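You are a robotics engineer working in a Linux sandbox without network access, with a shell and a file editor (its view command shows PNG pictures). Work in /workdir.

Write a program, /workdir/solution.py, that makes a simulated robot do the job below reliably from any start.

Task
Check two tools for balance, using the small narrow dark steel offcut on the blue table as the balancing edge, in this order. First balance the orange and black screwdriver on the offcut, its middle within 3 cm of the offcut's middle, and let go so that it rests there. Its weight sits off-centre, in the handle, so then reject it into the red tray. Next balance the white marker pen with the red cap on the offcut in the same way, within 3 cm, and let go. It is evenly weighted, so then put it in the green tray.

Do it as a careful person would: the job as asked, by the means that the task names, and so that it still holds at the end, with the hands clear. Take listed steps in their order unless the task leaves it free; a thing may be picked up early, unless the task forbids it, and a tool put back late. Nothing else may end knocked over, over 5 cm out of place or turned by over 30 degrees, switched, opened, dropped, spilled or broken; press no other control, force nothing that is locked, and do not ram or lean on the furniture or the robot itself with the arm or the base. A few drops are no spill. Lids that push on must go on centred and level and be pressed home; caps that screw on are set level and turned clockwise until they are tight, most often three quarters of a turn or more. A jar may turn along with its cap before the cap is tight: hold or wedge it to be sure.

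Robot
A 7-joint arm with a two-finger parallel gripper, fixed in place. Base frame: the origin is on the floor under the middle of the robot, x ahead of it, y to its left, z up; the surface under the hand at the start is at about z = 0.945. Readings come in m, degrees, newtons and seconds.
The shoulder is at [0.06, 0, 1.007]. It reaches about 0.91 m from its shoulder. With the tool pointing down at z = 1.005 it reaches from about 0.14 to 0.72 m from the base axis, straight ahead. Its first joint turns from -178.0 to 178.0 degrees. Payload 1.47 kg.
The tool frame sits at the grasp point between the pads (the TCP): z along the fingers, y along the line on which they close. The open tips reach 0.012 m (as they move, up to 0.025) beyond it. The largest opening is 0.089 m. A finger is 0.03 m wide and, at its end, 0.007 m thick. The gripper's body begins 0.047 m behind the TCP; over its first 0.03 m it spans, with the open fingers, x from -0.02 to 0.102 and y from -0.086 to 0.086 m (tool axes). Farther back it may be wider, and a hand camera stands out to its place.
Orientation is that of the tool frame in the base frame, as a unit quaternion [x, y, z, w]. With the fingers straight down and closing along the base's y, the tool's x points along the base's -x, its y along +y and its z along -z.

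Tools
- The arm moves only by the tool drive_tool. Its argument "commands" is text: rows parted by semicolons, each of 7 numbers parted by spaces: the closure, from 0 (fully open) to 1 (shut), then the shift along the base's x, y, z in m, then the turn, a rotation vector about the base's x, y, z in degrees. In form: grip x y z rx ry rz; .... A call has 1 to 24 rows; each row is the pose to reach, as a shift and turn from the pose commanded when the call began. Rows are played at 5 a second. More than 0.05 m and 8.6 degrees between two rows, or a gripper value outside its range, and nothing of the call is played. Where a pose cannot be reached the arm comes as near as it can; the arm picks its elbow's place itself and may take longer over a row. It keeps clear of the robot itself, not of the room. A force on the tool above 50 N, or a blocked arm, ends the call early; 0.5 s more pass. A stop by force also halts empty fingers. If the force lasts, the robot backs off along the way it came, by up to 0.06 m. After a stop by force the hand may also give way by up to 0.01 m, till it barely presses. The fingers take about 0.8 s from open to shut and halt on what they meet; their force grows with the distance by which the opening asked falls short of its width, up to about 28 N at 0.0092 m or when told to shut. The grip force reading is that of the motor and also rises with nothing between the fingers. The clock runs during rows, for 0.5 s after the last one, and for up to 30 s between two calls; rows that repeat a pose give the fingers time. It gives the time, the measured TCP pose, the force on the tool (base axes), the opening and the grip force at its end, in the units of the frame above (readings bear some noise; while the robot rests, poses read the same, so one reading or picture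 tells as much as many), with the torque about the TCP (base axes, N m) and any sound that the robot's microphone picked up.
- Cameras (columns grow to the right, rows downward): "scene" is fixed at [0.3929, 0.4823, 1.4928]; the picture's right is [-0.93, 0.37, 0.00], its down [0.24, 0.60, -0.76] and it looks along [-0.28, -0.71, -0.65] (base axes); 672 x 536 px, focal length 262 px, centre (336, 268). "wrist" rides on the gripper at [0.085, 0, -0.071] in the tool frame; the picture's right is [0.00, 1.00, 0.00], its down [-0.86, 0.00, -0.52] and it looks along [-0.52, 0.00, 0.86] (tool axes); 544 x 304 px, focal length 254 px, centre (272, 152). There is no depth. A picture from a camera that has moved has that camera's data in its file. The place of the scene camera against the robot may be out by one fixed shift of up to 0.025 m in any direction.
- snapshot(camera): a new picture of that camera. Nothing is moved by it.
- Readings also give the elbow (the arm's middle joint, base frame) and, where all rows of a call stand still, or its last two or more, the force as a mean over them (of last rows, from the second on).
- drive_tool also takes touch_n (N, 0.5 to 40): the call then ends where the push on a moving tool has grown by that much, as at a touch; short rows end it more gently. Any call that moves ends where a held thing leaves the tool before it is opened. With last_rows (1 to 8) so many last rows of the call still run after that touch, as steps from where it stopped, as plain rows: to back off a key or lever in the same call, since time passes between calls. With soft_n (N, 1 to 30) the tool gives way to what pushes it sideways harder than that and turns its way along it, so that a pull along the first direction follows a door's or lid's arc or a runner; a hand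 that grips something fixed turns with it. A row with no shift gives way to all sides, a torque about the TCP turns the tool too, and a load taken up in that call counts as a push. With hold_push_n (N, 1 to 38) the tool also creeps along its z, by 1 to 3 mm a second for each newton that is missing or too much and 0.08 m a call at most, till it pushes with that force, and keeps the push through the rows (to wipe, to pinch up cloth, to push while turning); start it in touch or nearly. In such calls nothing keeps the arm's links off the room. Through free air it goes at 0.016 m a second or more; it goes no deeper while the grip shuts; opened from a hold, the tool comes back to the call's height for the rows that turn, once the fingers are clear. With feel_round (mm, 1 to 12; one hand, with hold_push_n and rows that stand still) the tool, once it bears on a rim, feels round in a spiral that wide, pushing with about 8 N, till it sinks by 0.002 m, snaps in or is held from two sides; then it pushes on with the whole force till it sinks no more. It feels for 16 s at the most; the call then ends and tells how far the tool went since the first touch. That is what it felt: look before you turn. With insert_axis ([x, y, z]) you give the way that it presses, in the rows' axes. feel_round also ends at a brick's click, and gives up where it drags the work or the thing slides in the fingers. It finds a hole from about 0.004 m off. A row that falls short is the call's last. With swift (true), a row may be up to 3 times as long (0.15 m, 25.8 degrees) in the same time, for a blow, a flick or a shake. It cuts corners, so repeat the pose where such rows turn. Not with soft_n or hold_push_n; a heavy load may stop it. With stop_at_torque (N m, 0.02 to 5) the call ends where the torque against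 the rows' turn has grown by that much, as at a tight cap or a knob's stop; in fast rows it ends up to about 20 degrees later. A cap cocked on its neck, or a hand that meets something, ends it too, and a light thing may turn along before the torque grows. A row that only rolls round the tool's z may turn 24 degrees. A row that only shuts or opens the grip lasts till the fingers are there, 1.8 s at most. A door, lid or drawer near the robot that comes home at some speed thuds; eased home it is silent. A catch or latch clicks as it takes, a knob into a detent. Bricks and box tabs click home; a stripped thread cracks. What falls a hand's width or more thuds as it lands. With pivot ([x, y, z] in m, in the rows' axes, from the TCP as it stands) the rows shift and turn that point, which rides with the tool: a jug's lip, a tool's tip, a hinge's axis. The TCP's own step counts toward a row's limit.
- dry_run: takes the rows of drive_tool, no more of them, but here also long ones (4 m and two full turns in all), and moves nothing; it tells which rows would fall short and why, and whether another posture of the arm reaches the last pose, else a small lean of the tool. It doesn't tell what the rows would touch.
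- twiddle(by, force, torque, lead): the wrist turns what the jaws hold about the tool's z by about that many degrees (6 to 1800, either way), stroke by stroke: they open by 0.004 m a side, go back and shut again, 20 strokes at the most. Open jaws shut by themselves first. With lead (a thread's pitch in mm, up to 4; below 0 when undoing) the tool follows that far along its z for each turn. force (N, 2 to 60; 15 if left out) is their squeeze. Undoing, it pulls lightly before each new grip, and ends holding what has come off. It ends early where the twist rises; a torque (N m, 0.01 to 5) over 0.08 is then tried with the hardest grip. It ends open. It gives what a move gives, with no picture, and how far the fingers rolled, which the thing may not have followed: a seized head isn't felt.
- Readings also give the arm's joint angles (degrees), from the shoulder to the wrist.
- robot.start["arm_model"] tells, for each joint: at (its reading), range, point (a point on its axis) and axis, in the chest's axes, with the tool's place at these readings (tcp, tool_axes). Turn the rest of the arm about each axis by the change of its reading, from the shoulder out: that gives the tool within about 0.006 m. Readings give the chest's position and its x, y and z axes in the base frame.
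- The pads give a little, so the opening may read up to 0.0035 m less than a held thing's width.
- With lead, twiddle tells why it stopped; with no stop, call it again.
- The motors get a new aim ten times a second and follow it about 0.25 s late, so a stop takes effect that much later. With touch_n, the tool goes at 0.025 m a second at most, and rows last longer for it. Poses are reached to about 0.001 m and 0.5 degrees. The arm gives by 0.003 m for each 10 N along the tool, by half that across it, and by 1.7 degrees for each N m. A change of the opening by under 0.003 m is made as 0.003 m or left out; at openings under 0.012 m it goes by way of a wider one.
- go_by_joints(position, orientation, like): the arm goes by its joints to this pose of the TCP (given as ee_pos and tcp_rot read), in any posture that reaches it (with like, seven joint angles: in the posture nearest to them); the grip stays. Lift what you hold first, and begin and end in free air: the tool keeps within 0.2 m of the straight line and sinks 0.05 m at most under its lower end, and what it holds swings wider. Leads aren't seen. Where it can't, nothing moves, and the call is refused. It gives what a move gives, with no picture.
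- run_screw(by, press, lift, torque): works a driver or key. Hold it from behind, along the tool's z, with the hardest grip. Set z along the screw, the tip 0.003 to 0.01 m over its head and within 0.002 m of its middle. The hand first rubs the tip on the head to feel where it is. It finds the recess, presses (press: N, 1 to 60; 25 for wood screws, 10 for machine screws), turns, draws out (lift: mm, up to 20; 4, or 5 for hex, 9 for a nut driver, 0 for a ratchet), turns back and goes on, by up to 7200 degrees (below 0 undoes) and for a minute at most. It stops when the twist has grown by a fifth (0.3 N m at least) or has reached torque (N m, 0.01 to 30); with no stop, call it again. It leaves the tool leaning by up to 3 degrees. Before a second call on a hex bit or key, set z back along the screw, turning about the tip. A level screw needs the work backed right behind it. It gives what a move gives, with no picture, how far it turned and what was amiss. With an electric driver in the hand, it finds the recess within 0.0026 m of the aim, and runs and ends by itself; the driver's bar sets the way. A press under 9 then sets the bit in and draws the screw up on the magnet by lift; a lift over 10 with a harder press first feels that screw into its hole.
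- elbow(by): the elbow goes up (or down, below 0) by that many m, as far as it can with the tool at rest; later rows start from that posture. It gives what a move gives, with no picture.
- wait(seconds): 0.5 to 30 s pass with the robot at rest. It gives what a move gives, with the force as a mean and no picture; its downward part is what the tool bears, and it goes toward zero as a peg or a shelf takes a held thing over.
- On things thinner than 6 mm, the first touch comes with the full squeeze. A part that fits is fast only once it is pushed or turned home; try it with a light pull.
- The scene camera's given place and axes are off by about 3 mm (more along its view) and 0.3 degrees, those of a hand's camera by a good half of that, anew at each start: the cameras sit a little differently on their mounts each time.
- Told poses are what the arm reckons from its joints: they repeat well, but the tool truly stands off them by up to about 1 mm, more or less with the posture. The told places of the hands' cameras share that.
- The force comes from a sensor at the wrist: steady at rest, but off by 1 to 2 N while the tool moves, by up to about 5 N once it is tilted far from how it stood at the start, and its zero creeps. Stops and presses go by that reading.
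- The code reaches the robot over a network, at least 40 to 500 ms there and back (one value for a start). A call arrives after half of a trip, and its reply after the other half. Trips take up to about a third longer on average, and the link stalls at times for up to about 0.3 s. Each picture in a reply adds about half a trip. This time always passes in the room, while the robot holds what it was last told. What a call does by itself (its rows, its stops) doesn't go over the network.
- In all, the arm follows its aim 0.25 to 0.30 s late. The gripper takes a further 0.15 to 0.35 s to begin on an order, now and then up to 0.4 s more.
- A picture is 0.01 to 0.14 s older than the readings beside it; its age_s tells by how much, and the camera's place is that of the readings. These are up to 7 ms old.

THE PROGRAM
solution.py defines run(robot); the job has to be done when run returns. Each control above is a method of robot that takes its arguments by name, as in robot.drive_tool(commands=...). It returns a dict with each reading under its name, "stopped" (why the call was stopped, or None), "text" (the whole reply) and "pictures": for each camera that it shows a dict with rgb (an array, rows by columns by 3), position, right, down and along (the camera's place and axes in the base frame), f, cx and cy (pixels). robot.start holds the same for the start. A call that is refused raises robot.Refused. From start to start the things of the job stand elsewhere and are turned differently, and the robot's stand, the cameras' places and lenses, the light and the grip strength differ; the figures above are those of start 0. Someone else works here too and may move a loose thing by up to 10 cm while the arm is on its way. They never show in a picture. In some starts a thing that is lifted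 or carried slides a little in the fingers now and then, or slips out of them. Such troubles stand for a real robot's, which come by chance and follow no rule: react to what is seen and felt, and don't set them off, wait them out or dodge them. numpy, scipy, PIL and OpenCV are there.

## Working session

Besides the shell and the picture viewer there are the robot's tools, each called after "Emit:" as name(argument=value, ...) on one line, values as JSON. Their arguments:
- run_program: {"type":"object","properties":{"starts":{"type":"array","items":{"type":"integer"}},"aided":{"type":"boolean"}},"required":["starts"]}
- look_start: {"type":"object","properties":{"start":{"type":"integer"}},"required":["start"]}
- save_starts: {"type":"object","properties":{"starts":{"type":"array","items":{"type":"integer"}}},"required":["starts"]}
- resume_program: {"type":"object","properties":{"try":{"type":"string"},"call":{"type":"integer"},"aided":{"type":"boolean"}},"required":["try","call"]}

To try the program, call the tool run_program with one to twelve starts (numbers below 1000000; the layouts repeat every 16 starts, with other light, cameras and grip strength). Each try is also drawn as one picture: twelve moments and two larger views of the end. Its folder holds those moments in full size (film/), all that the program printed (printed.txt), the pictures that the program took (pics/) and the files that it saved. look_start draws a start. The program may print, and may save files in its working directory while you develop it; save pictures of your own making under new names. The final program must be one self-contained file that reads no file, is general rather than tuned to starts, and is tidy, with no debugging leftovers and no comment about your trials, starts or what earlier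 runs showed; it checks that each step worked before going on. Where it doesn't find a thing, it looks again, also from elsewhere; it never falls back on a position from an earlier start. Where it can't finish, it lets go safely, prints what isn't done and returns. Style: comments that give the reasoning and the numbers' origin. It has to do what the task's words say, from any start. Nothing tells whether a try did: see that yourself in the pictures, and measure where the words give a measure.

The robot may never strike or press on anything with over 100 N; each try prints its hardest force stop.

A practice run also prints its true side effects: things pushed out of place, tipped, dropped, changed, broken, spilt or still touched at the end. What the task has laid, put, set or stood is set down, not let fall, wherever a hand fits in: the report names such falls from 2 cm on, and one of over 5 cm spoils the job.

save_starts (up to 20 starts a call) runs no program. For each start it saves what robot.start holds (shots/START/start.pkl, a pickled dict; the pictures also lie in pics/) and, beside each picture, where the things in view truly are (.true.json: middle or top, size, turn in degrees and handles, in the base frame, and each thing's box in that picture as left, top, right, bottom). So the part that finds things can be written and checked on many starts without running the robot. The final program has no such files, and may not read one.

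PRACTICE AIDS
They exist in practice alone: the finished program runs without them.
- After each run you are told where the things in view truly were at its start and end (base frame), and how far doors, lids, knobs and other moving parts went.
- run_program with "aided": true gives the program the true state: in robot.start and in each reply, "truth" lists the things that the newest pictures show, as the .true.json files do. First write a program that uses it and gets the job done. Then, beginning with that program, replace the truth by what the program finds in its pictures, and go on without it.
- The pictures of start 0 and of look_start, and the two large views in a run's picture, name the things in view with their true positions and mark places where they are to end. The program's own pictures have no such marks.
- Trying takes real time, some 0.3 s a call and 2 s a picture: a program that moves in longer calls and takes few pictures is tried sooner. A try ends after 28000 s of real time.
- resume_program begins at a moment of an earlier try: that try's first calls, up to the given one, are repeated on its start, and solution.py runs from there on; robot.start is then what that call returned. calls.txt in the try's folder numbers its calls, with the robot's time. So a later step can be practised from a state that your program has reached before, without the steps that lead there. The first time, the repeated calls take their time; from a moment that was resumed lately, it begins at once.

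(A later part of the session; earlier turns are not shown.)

View /workdir/pics/scene0.png

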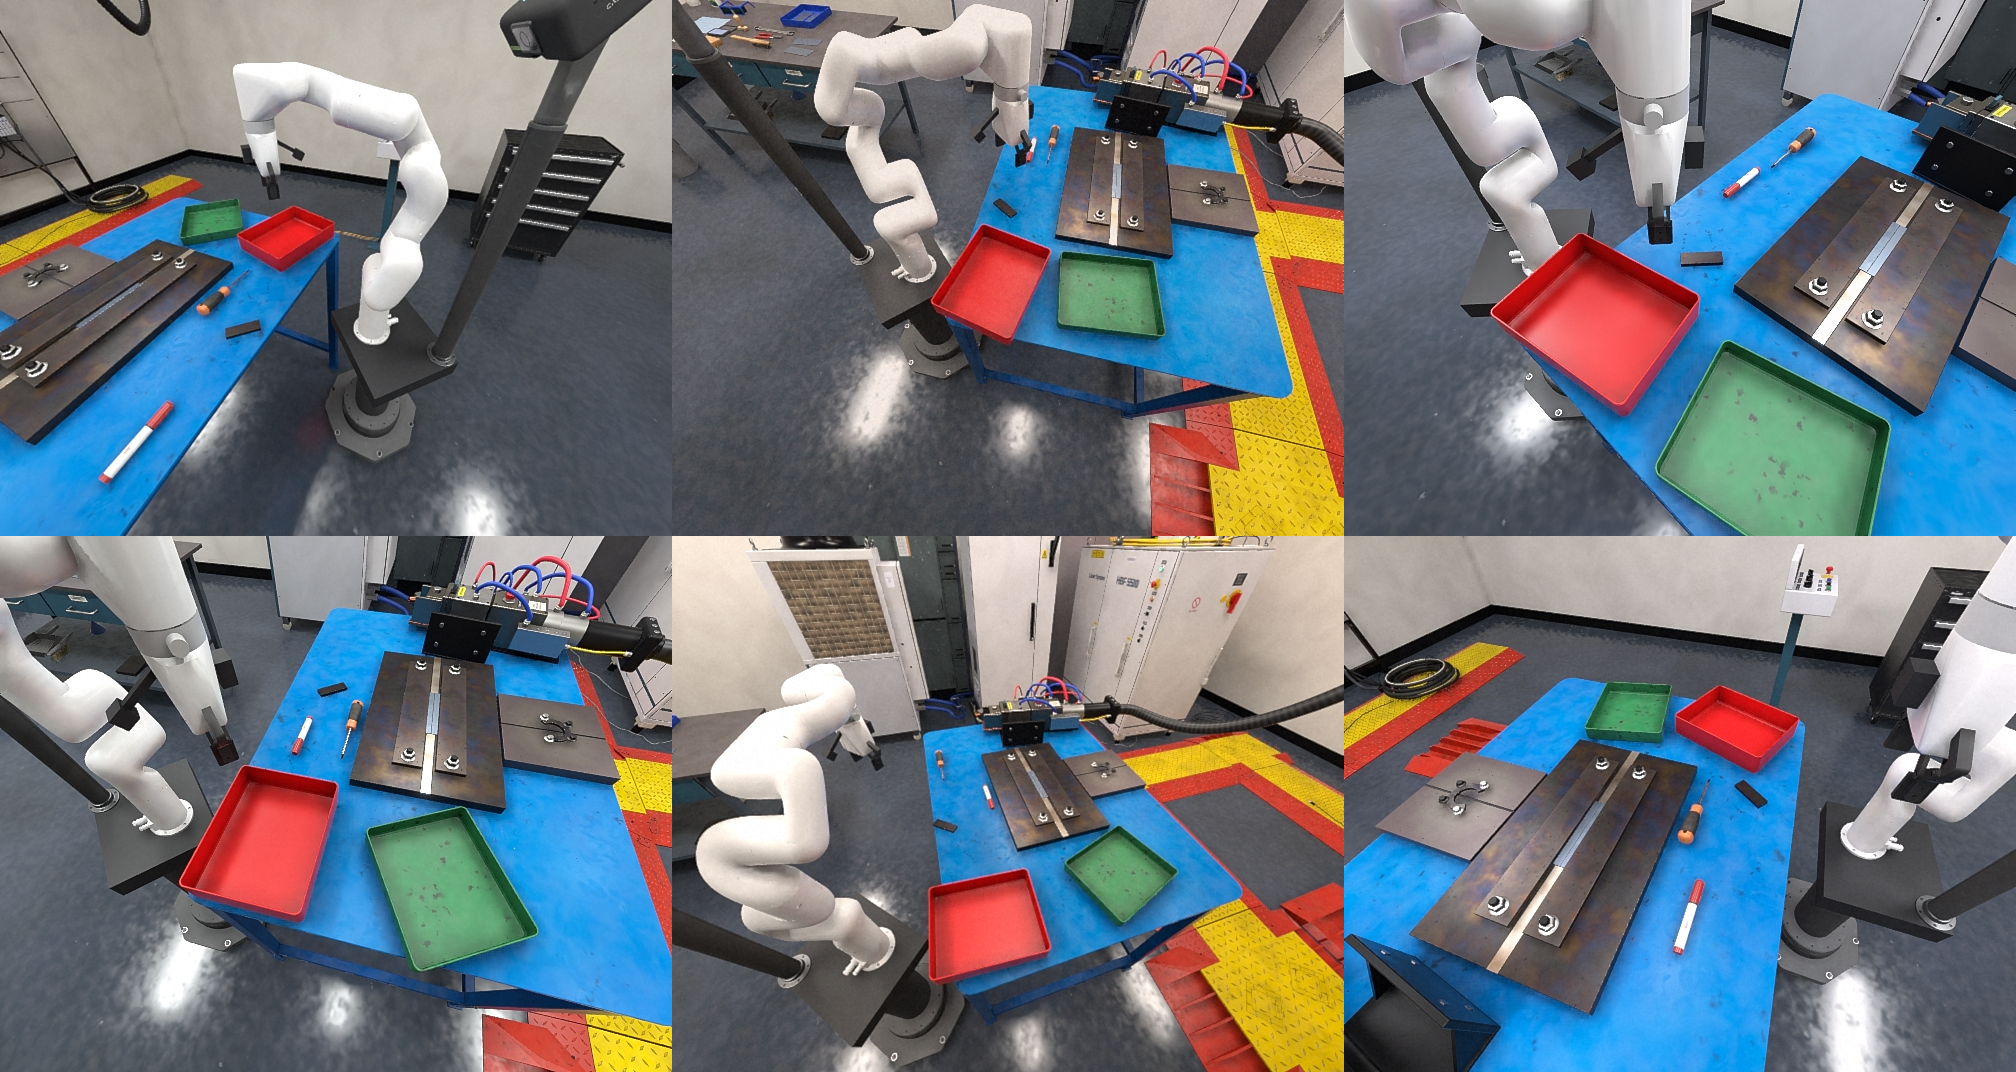

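View /workdir/pics/scene1.png

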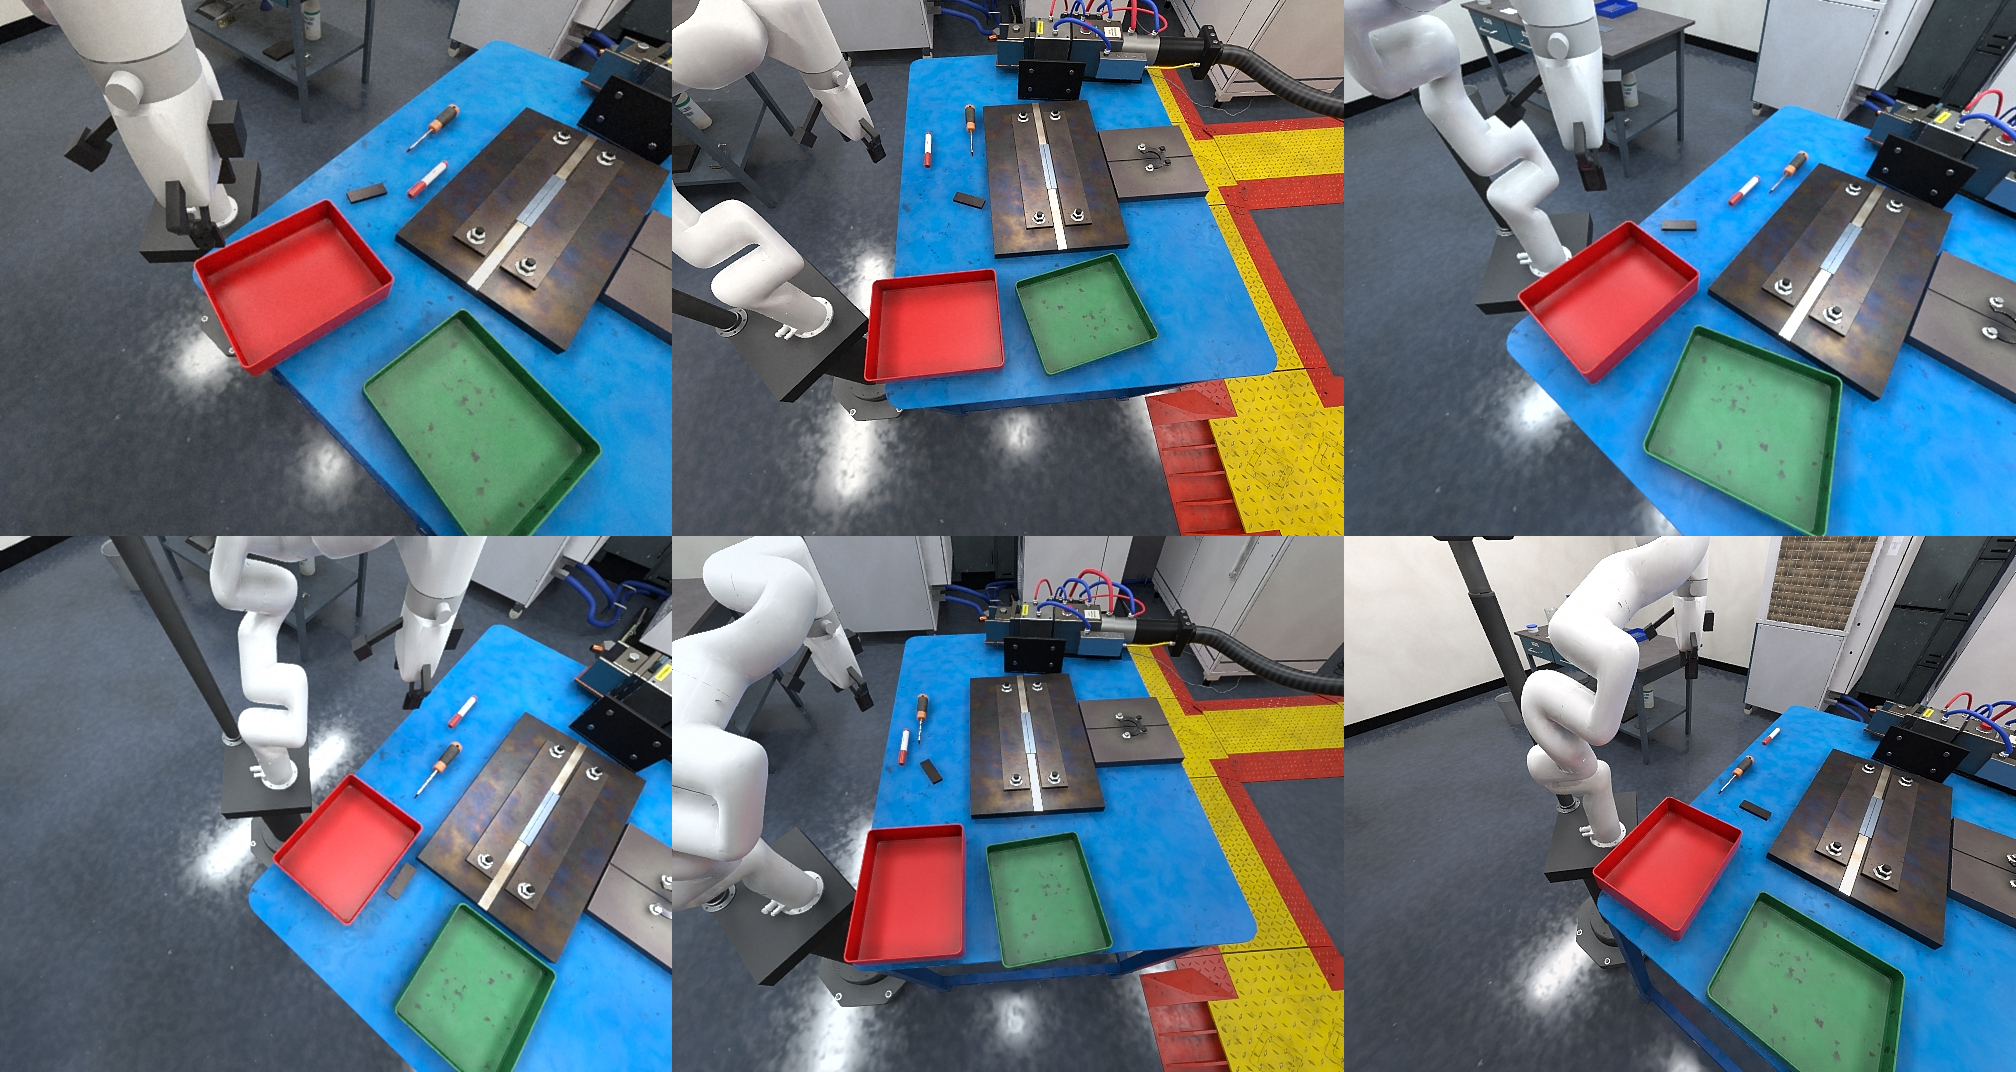

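View /workdir/pics/scene2.png

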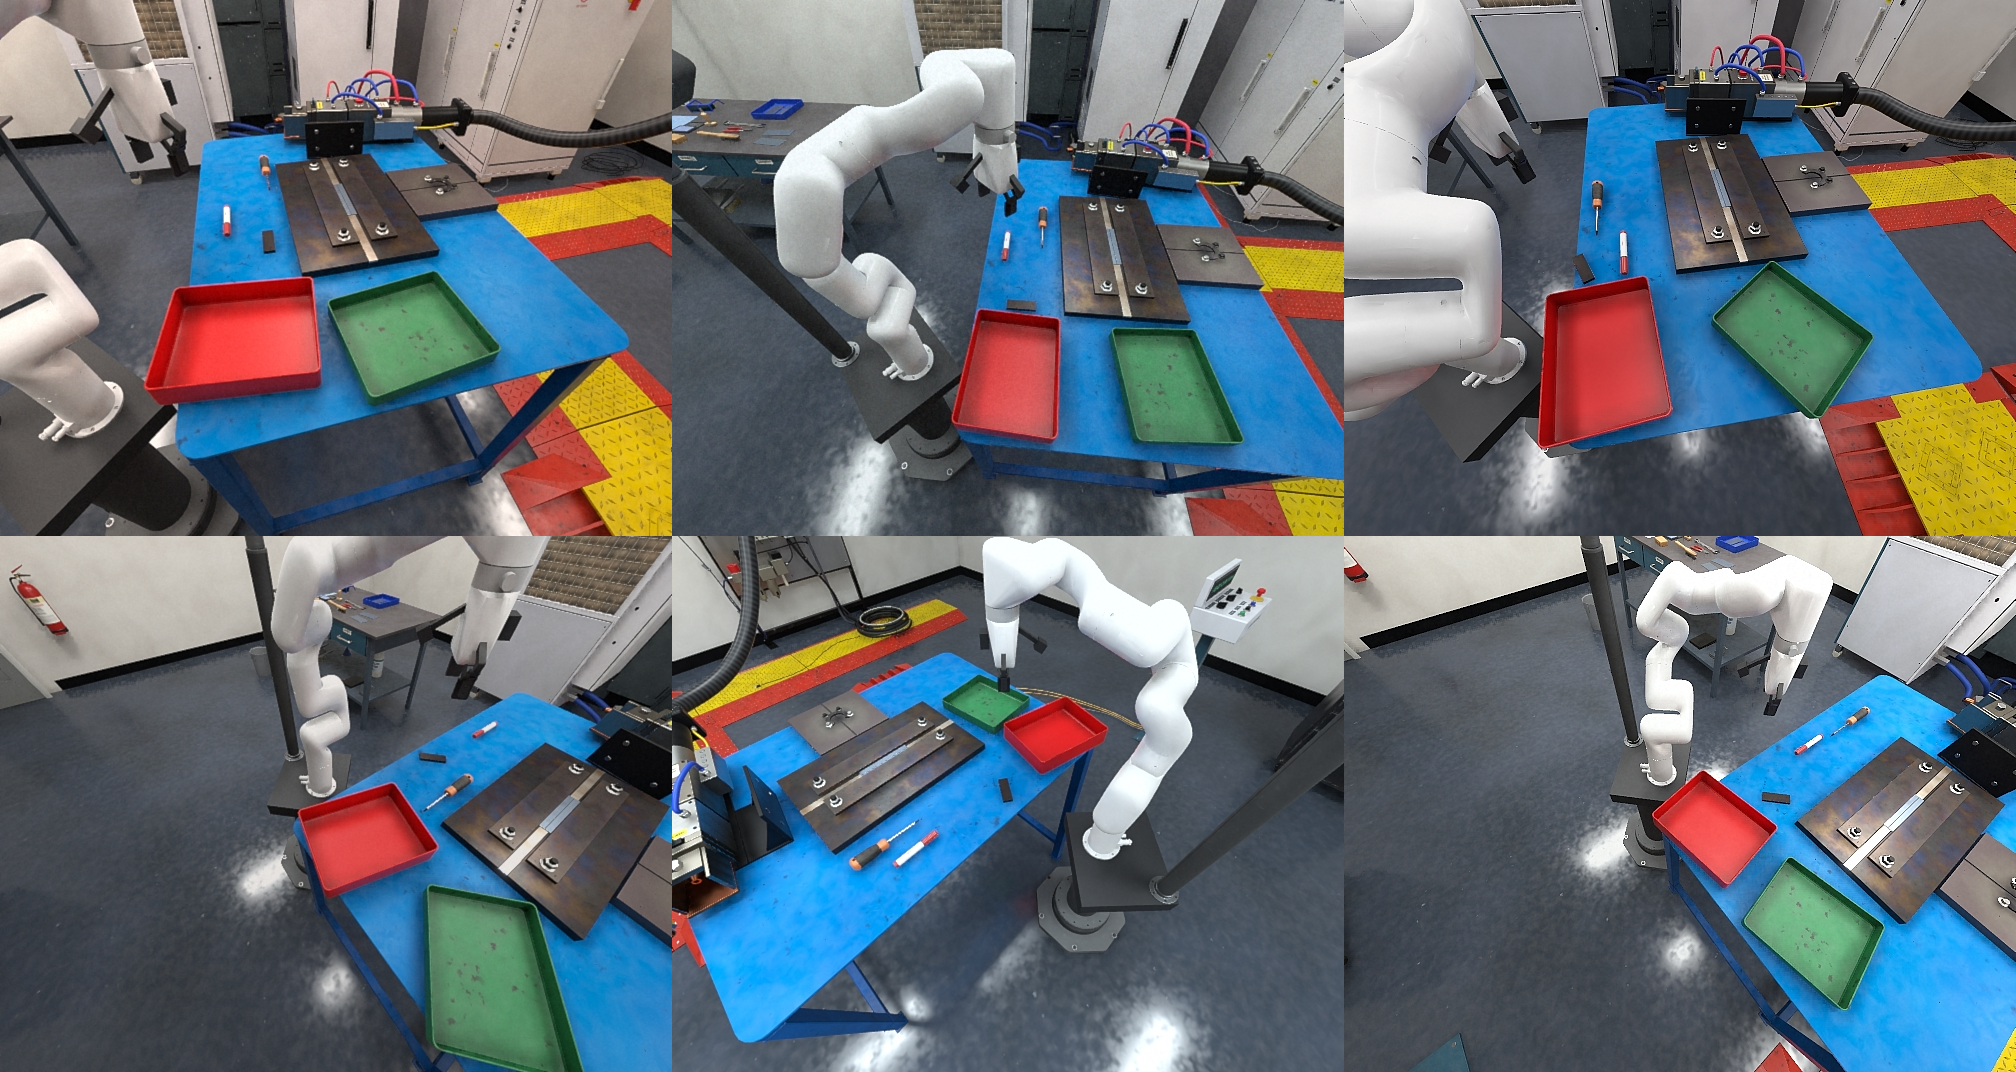

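View /workdir/pics/wrist0.png

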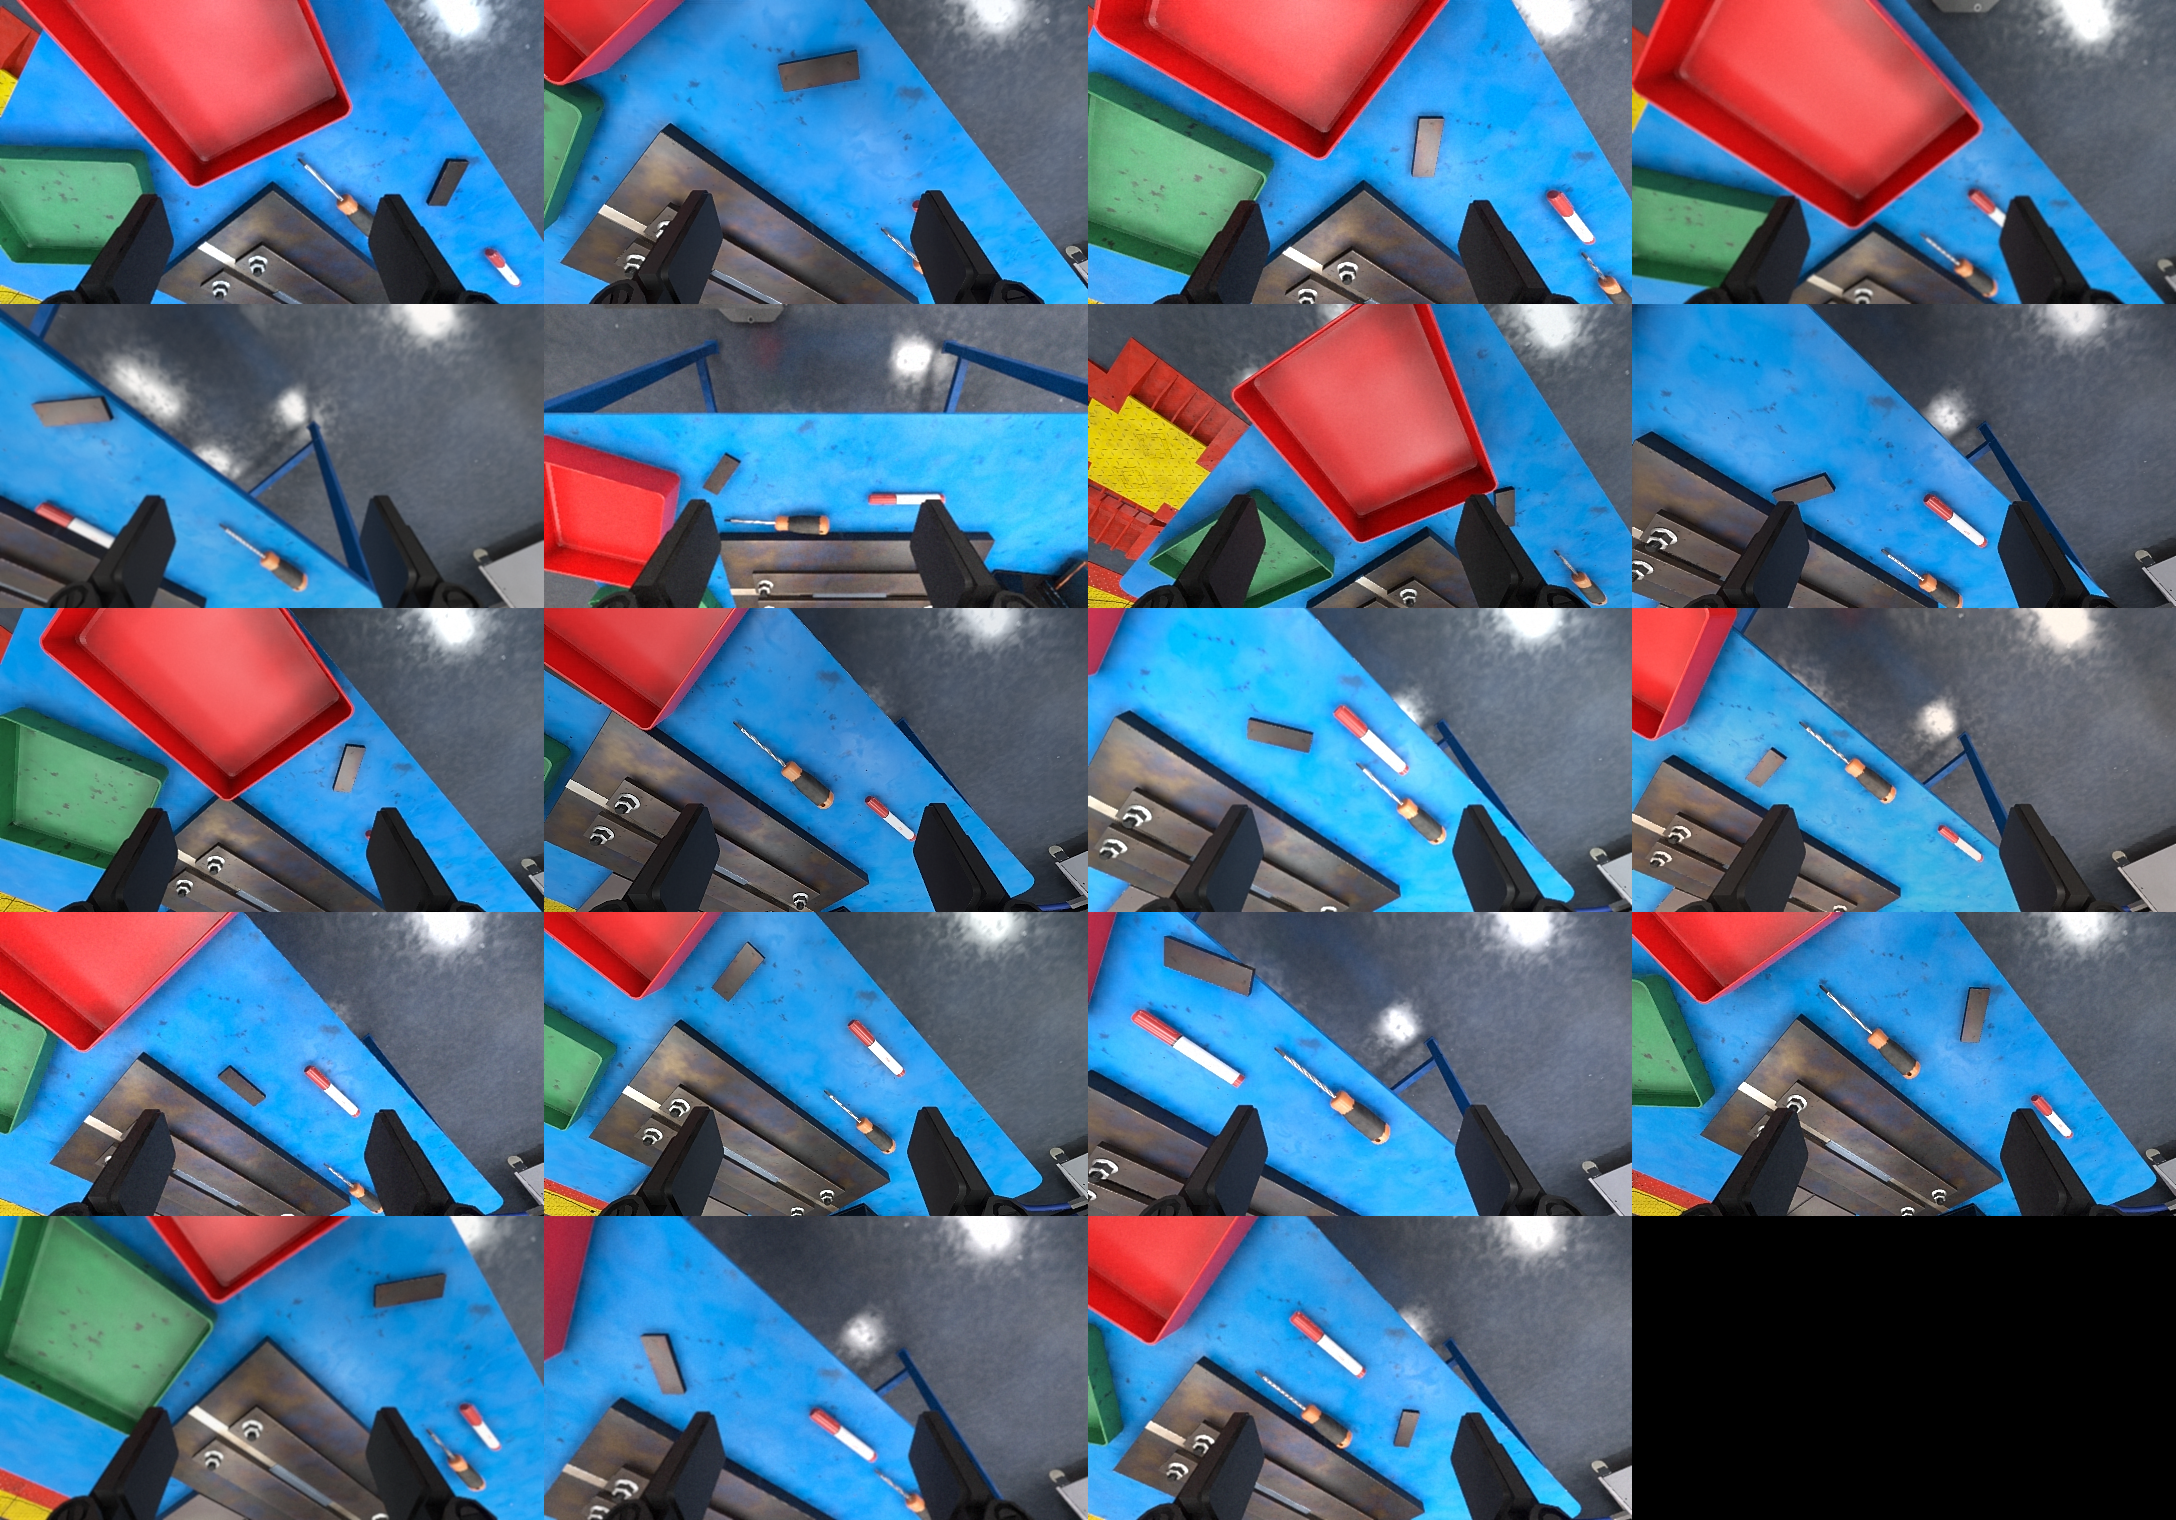

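```bash
cd /workdir; mkdir -p dev; cat > solution.py <<'EOF'
import numpy as np, time
from scipy.spatial.transform import Rotation as Rot

def frame(yaw, tilt=0.0):
    a=np.radians(yaw)
    x=np.array([np.cos(a),np.sin(a),0]); z=np.array([0,0,-1.0]); y=np.cross(z,x)
    R=np.column_stack([x,y,z])
    return R@Rot.from_rotvec([0,np.radians(tilt),0]).as_matrix()

class Arm:
    def __init__(s,robot):
        s.r=robot; s.last=robot.start; s.g=0.0
    @property
    def p(s): return np.array(s.last['ee_pos'])
    @property
    def R(s): return Rot.from_quat(s.last['tcp_rot']).as_matrix()
    def go(s,p=None,R=None,g=None,step=0.04,via=None,**kw):
        p=s.p if p is None else np.array(p); R=s.R if R is None else R
        if g is not None: s.g=g
        d=p-s.p; w=Rot.from_matrix(R@s.R.T).as_rotvec(degrees=True)
        n=int(max(1,np.ceil(np.linalg.norm(d)/step),np.ceil(np.linalg.norm(w)/8)))
        rows=['%.4f %.5f %.5f %.5f %.3f %.3f %.3f'%(s.g,*(d*i/n),*(w*i/n)) for i in range(1,n+1)]
        s.last=s.r.drive_tool(commands='; '.join(rows),**kw)
        print('go',np.round(p,4),'->',s.last['text'].replace('\n',' | '),list(s.last['pictures']))
        return s.last

def run(robot):
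    a=Arm(robot)
    T={t['name']:t for t in robot.start['truth']} if isinstance(robot.start['truth'],list) else None
    print(robot.start['truth'])
    a.go([0.45,-0.1,1.15],frame(-90))
    a.go([0.45,-0.1,1.15],frame(0))
    r=robot.snapshot(camera='wrist'); print(r.keys(), r['text'])
    a.go([0.50,-0.13,1.05],frame(45))
    a.go([0.50,-0.13,1.03],frame(45,30))
    a.go([0.50,-0.13,1.03],frame(-45,0))
    a.go([0.453,0.006,1.05],frame(0,0))
    a.go([0.453,0.006,1.03],frame(0,30))
    a.go([0.62,0.15,1.05],frame(45,0))
    a.go([0.658,0.19,1.02],frame(45,30))
    a.go([0.55,0.03,1.02],frame(0,0))
    for g in [0,0.2,0.4,0.5,0.6,0.7,0.8,1.0]:
        a.go(g=g)
        a.go([0.55,0.03,0.98])
        a.go([0.55,0.03,0.95],touch_n=3,step=0.002)
        r=robot.wait(seconds=0.5); print(r['text'].replace('\n',' | '))
        a.go([0.55,0.03,0.99])
    print(robot.dry_run(commands='0 0.3 0 0 0 0 0'))
    print(robot.dry_run(commands='0 0.1 0 0 0 0 0'))
EOF
```

```text
(no output)
```

Emit:
run_program(starts=[0], aided=true)

```text
start 0: the program ran to its end; ended at 74 s after 53 calls; force stops 0; side effects: none; picture: runs/002_start0/film.png
truly, at the start (base frame, m): cross screwdriver middle [0.479, -0.154, 0.96], turned -135.0 degrees; steel offcut middle [0.453, 0.006, 0.95], turned -2.0 degrees; red scrap tray middle [0.246, -0.338, 0.975], turned 29.0 degrees; marker pen middle [0.658, 0.19, 0.954], turned -135.0 degrees; green finished work tray middle [0.497, -0.578, 0.965], turned -92.0 degrees; flange nut middle [0.598, -0.287, 0.99], turned -135.0 degrees; flange nut middle [0.669, -0.358, 0.99], turned -135.0 degrees
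truly, at the end (base frame, m): cross screwdriver middle [0.479, -0.154, 0.96], turned -135.0 degrees; steel offcut middle [0.453, 0.006, 0.95], turned -2.0 degrees; red scrap tray middle [0.246, -0.338, 0.975], turned 29.0 degrees; marker pen middle [0.658, 0.19, 0.954], turned -135.0 degrees; green finished work tray middle [0.497, -0.578, 0.965], turned -92.0 degrees; clamp bar middle [0.731, -0.154, 0.978], turned -135.0 degrees; steel clamping fixture middle [0.767, -0.189, 0.976], turned -135.0 degrees; flange nut middle [0.864, -0.021, 0.99], turned -135.0 degrees; steel coupon middle [0.793, -0.216, 0.971], turned -135.0 degrees; clamp bar middle [0.802, -0.225, 0.978], turned -135.0 degrees; flange nut middle [0.935, -0.092, 0.99], turned -135.0 degrees
[0.97, 0.973]}, {'name': 'clamp bar', 'centre': [0.802, -0.225, 0.978], 'size': [0.425, 0.07, 0.01], 'yaw': -135.0, 'tilt': 0, 'foot_top_z': [0.973, 0.983]}, {'name': 'flange nut', 'centre': [0.935, -0.092, 0.99], 'size': [0.029, 0.034, 0.015], 'yaw': -135.0, 'tilt': 0, 'foot_top_z': [0.983, 0.998]}, {'name': 'flange nut', 'centre': [0.669, -0.358, 0.99], 'size': [0.029, 0.034, 0.015], 'yaw': -135.0, 'tilt': 0, 'foot_top_z': [0.983, 0.998]}], 'pictures': {}}
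{'stopped': None, 'text': 'every row is in reach', 'every row is in reach': '', 'truth': [{'name': 'cross screwdriver', 'centre': [0.479, -0.154, 0.96], 'size': [0.204, 0.034, 0.031], 'yaw': -135.0, 'tilt': 0, 'foot_top_z': [0.945, 0.976], 'handles': [[0.519, -0.114, 0.96]]}, {'name': 'steel offcut', 'centre': [0.453, 0.006, 0.95], 'size': [0.086, 0.03, 0.01], 'yaw': -2.0, 'tilt': 0, 'foot_top_z': [0.945, 0.955]}, {'name': 'red scrap tray', 'centre': [0.246, -0.338, 0.975], 'size': [0.28, 0.22, 0.06], 'yaw': 29.0, 'tilt': 0, 'foot_top_z': [0.945, 1.005]}, {'name': 'marker pen', 'centre': [0.658, 0.19, 0.954], 'size': [0.135, 0.02, 0.018], 'yaw': -135.0, 'tilt': 0, 'foot_top_z': [0.945, 0.963]}, {'name': 'green finished work tray', 'centre': [0.497, -0.578, 0.965], 'size': [0.26, 0.22, 0.04], 'yaw': -92.0, 'tilt': 0, 'foot_top_z': [0.945, 0.985]}, {'name': 'clamp bar', 'centre': [0.731, -0.154, 0.978], 'size': [0.425, 0.07, 0.01], 'yaw': -135.0, 'tilt': 0, 'foot_top_z': [0.973, 0.983]}, {'name': 'steel clamping fixture', 'centre': [0.767, -0.189, 0.976], 'size': [0.55, 0.344, 0.062], 'yaw': -135.0, 'tilt': 0, 'foot_top_z': [0.945, 1.007]}, {'name': 'flange nut', 'centre': [0.864, -0.021, 0.99], 'size': [0.029, 0.034, 0.015], 'yaw': -135.0, 'tilt': 0, 'foot_top_z': [0.983, 0.998]}, {'name': 'flange nut', 'centre': [0.598, -0.287, 0.99], 'size': [0.029, 0.034, 0.015], 'yaw': -135.0, 'tilt': 0, 'foot_top_z': [0.983, 0.998]}, {'name': 'steel coupon', 'centre': [0.793, -0.216, 0.971], 'size': [0.17, 0.075, 0.003], 'yaw': -135.0, 'tilt': 0, 'foot_top_z': [0.97, 0.973]}, {'name': 'clamp bar', 'centre': [0.802, -0.225, 0.978], 'size': [0.425, 0.07, 0.01], 'yaw': -135.0, 'tilt': 0, 'foot_top_z': [0.973, 0.983]}, {'name': 'flange nut', 'centre': [0.935, -0.092, 0.99], 'size': [0.029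, 0.034, 0.015], 'yaw': -135.0, 'tilt': 0, 'foot_top_z': [0.983, 0.998]}, {'name': 'flange nut', 'centre': [0.669, -0.358, 0.99], 'size': [0.029, 0.034, 0.015], 'yaw': -135.0, 'tilt': 0, 'foot_top_z': [0.983, 0.998]}], 'pictures': {}}
```

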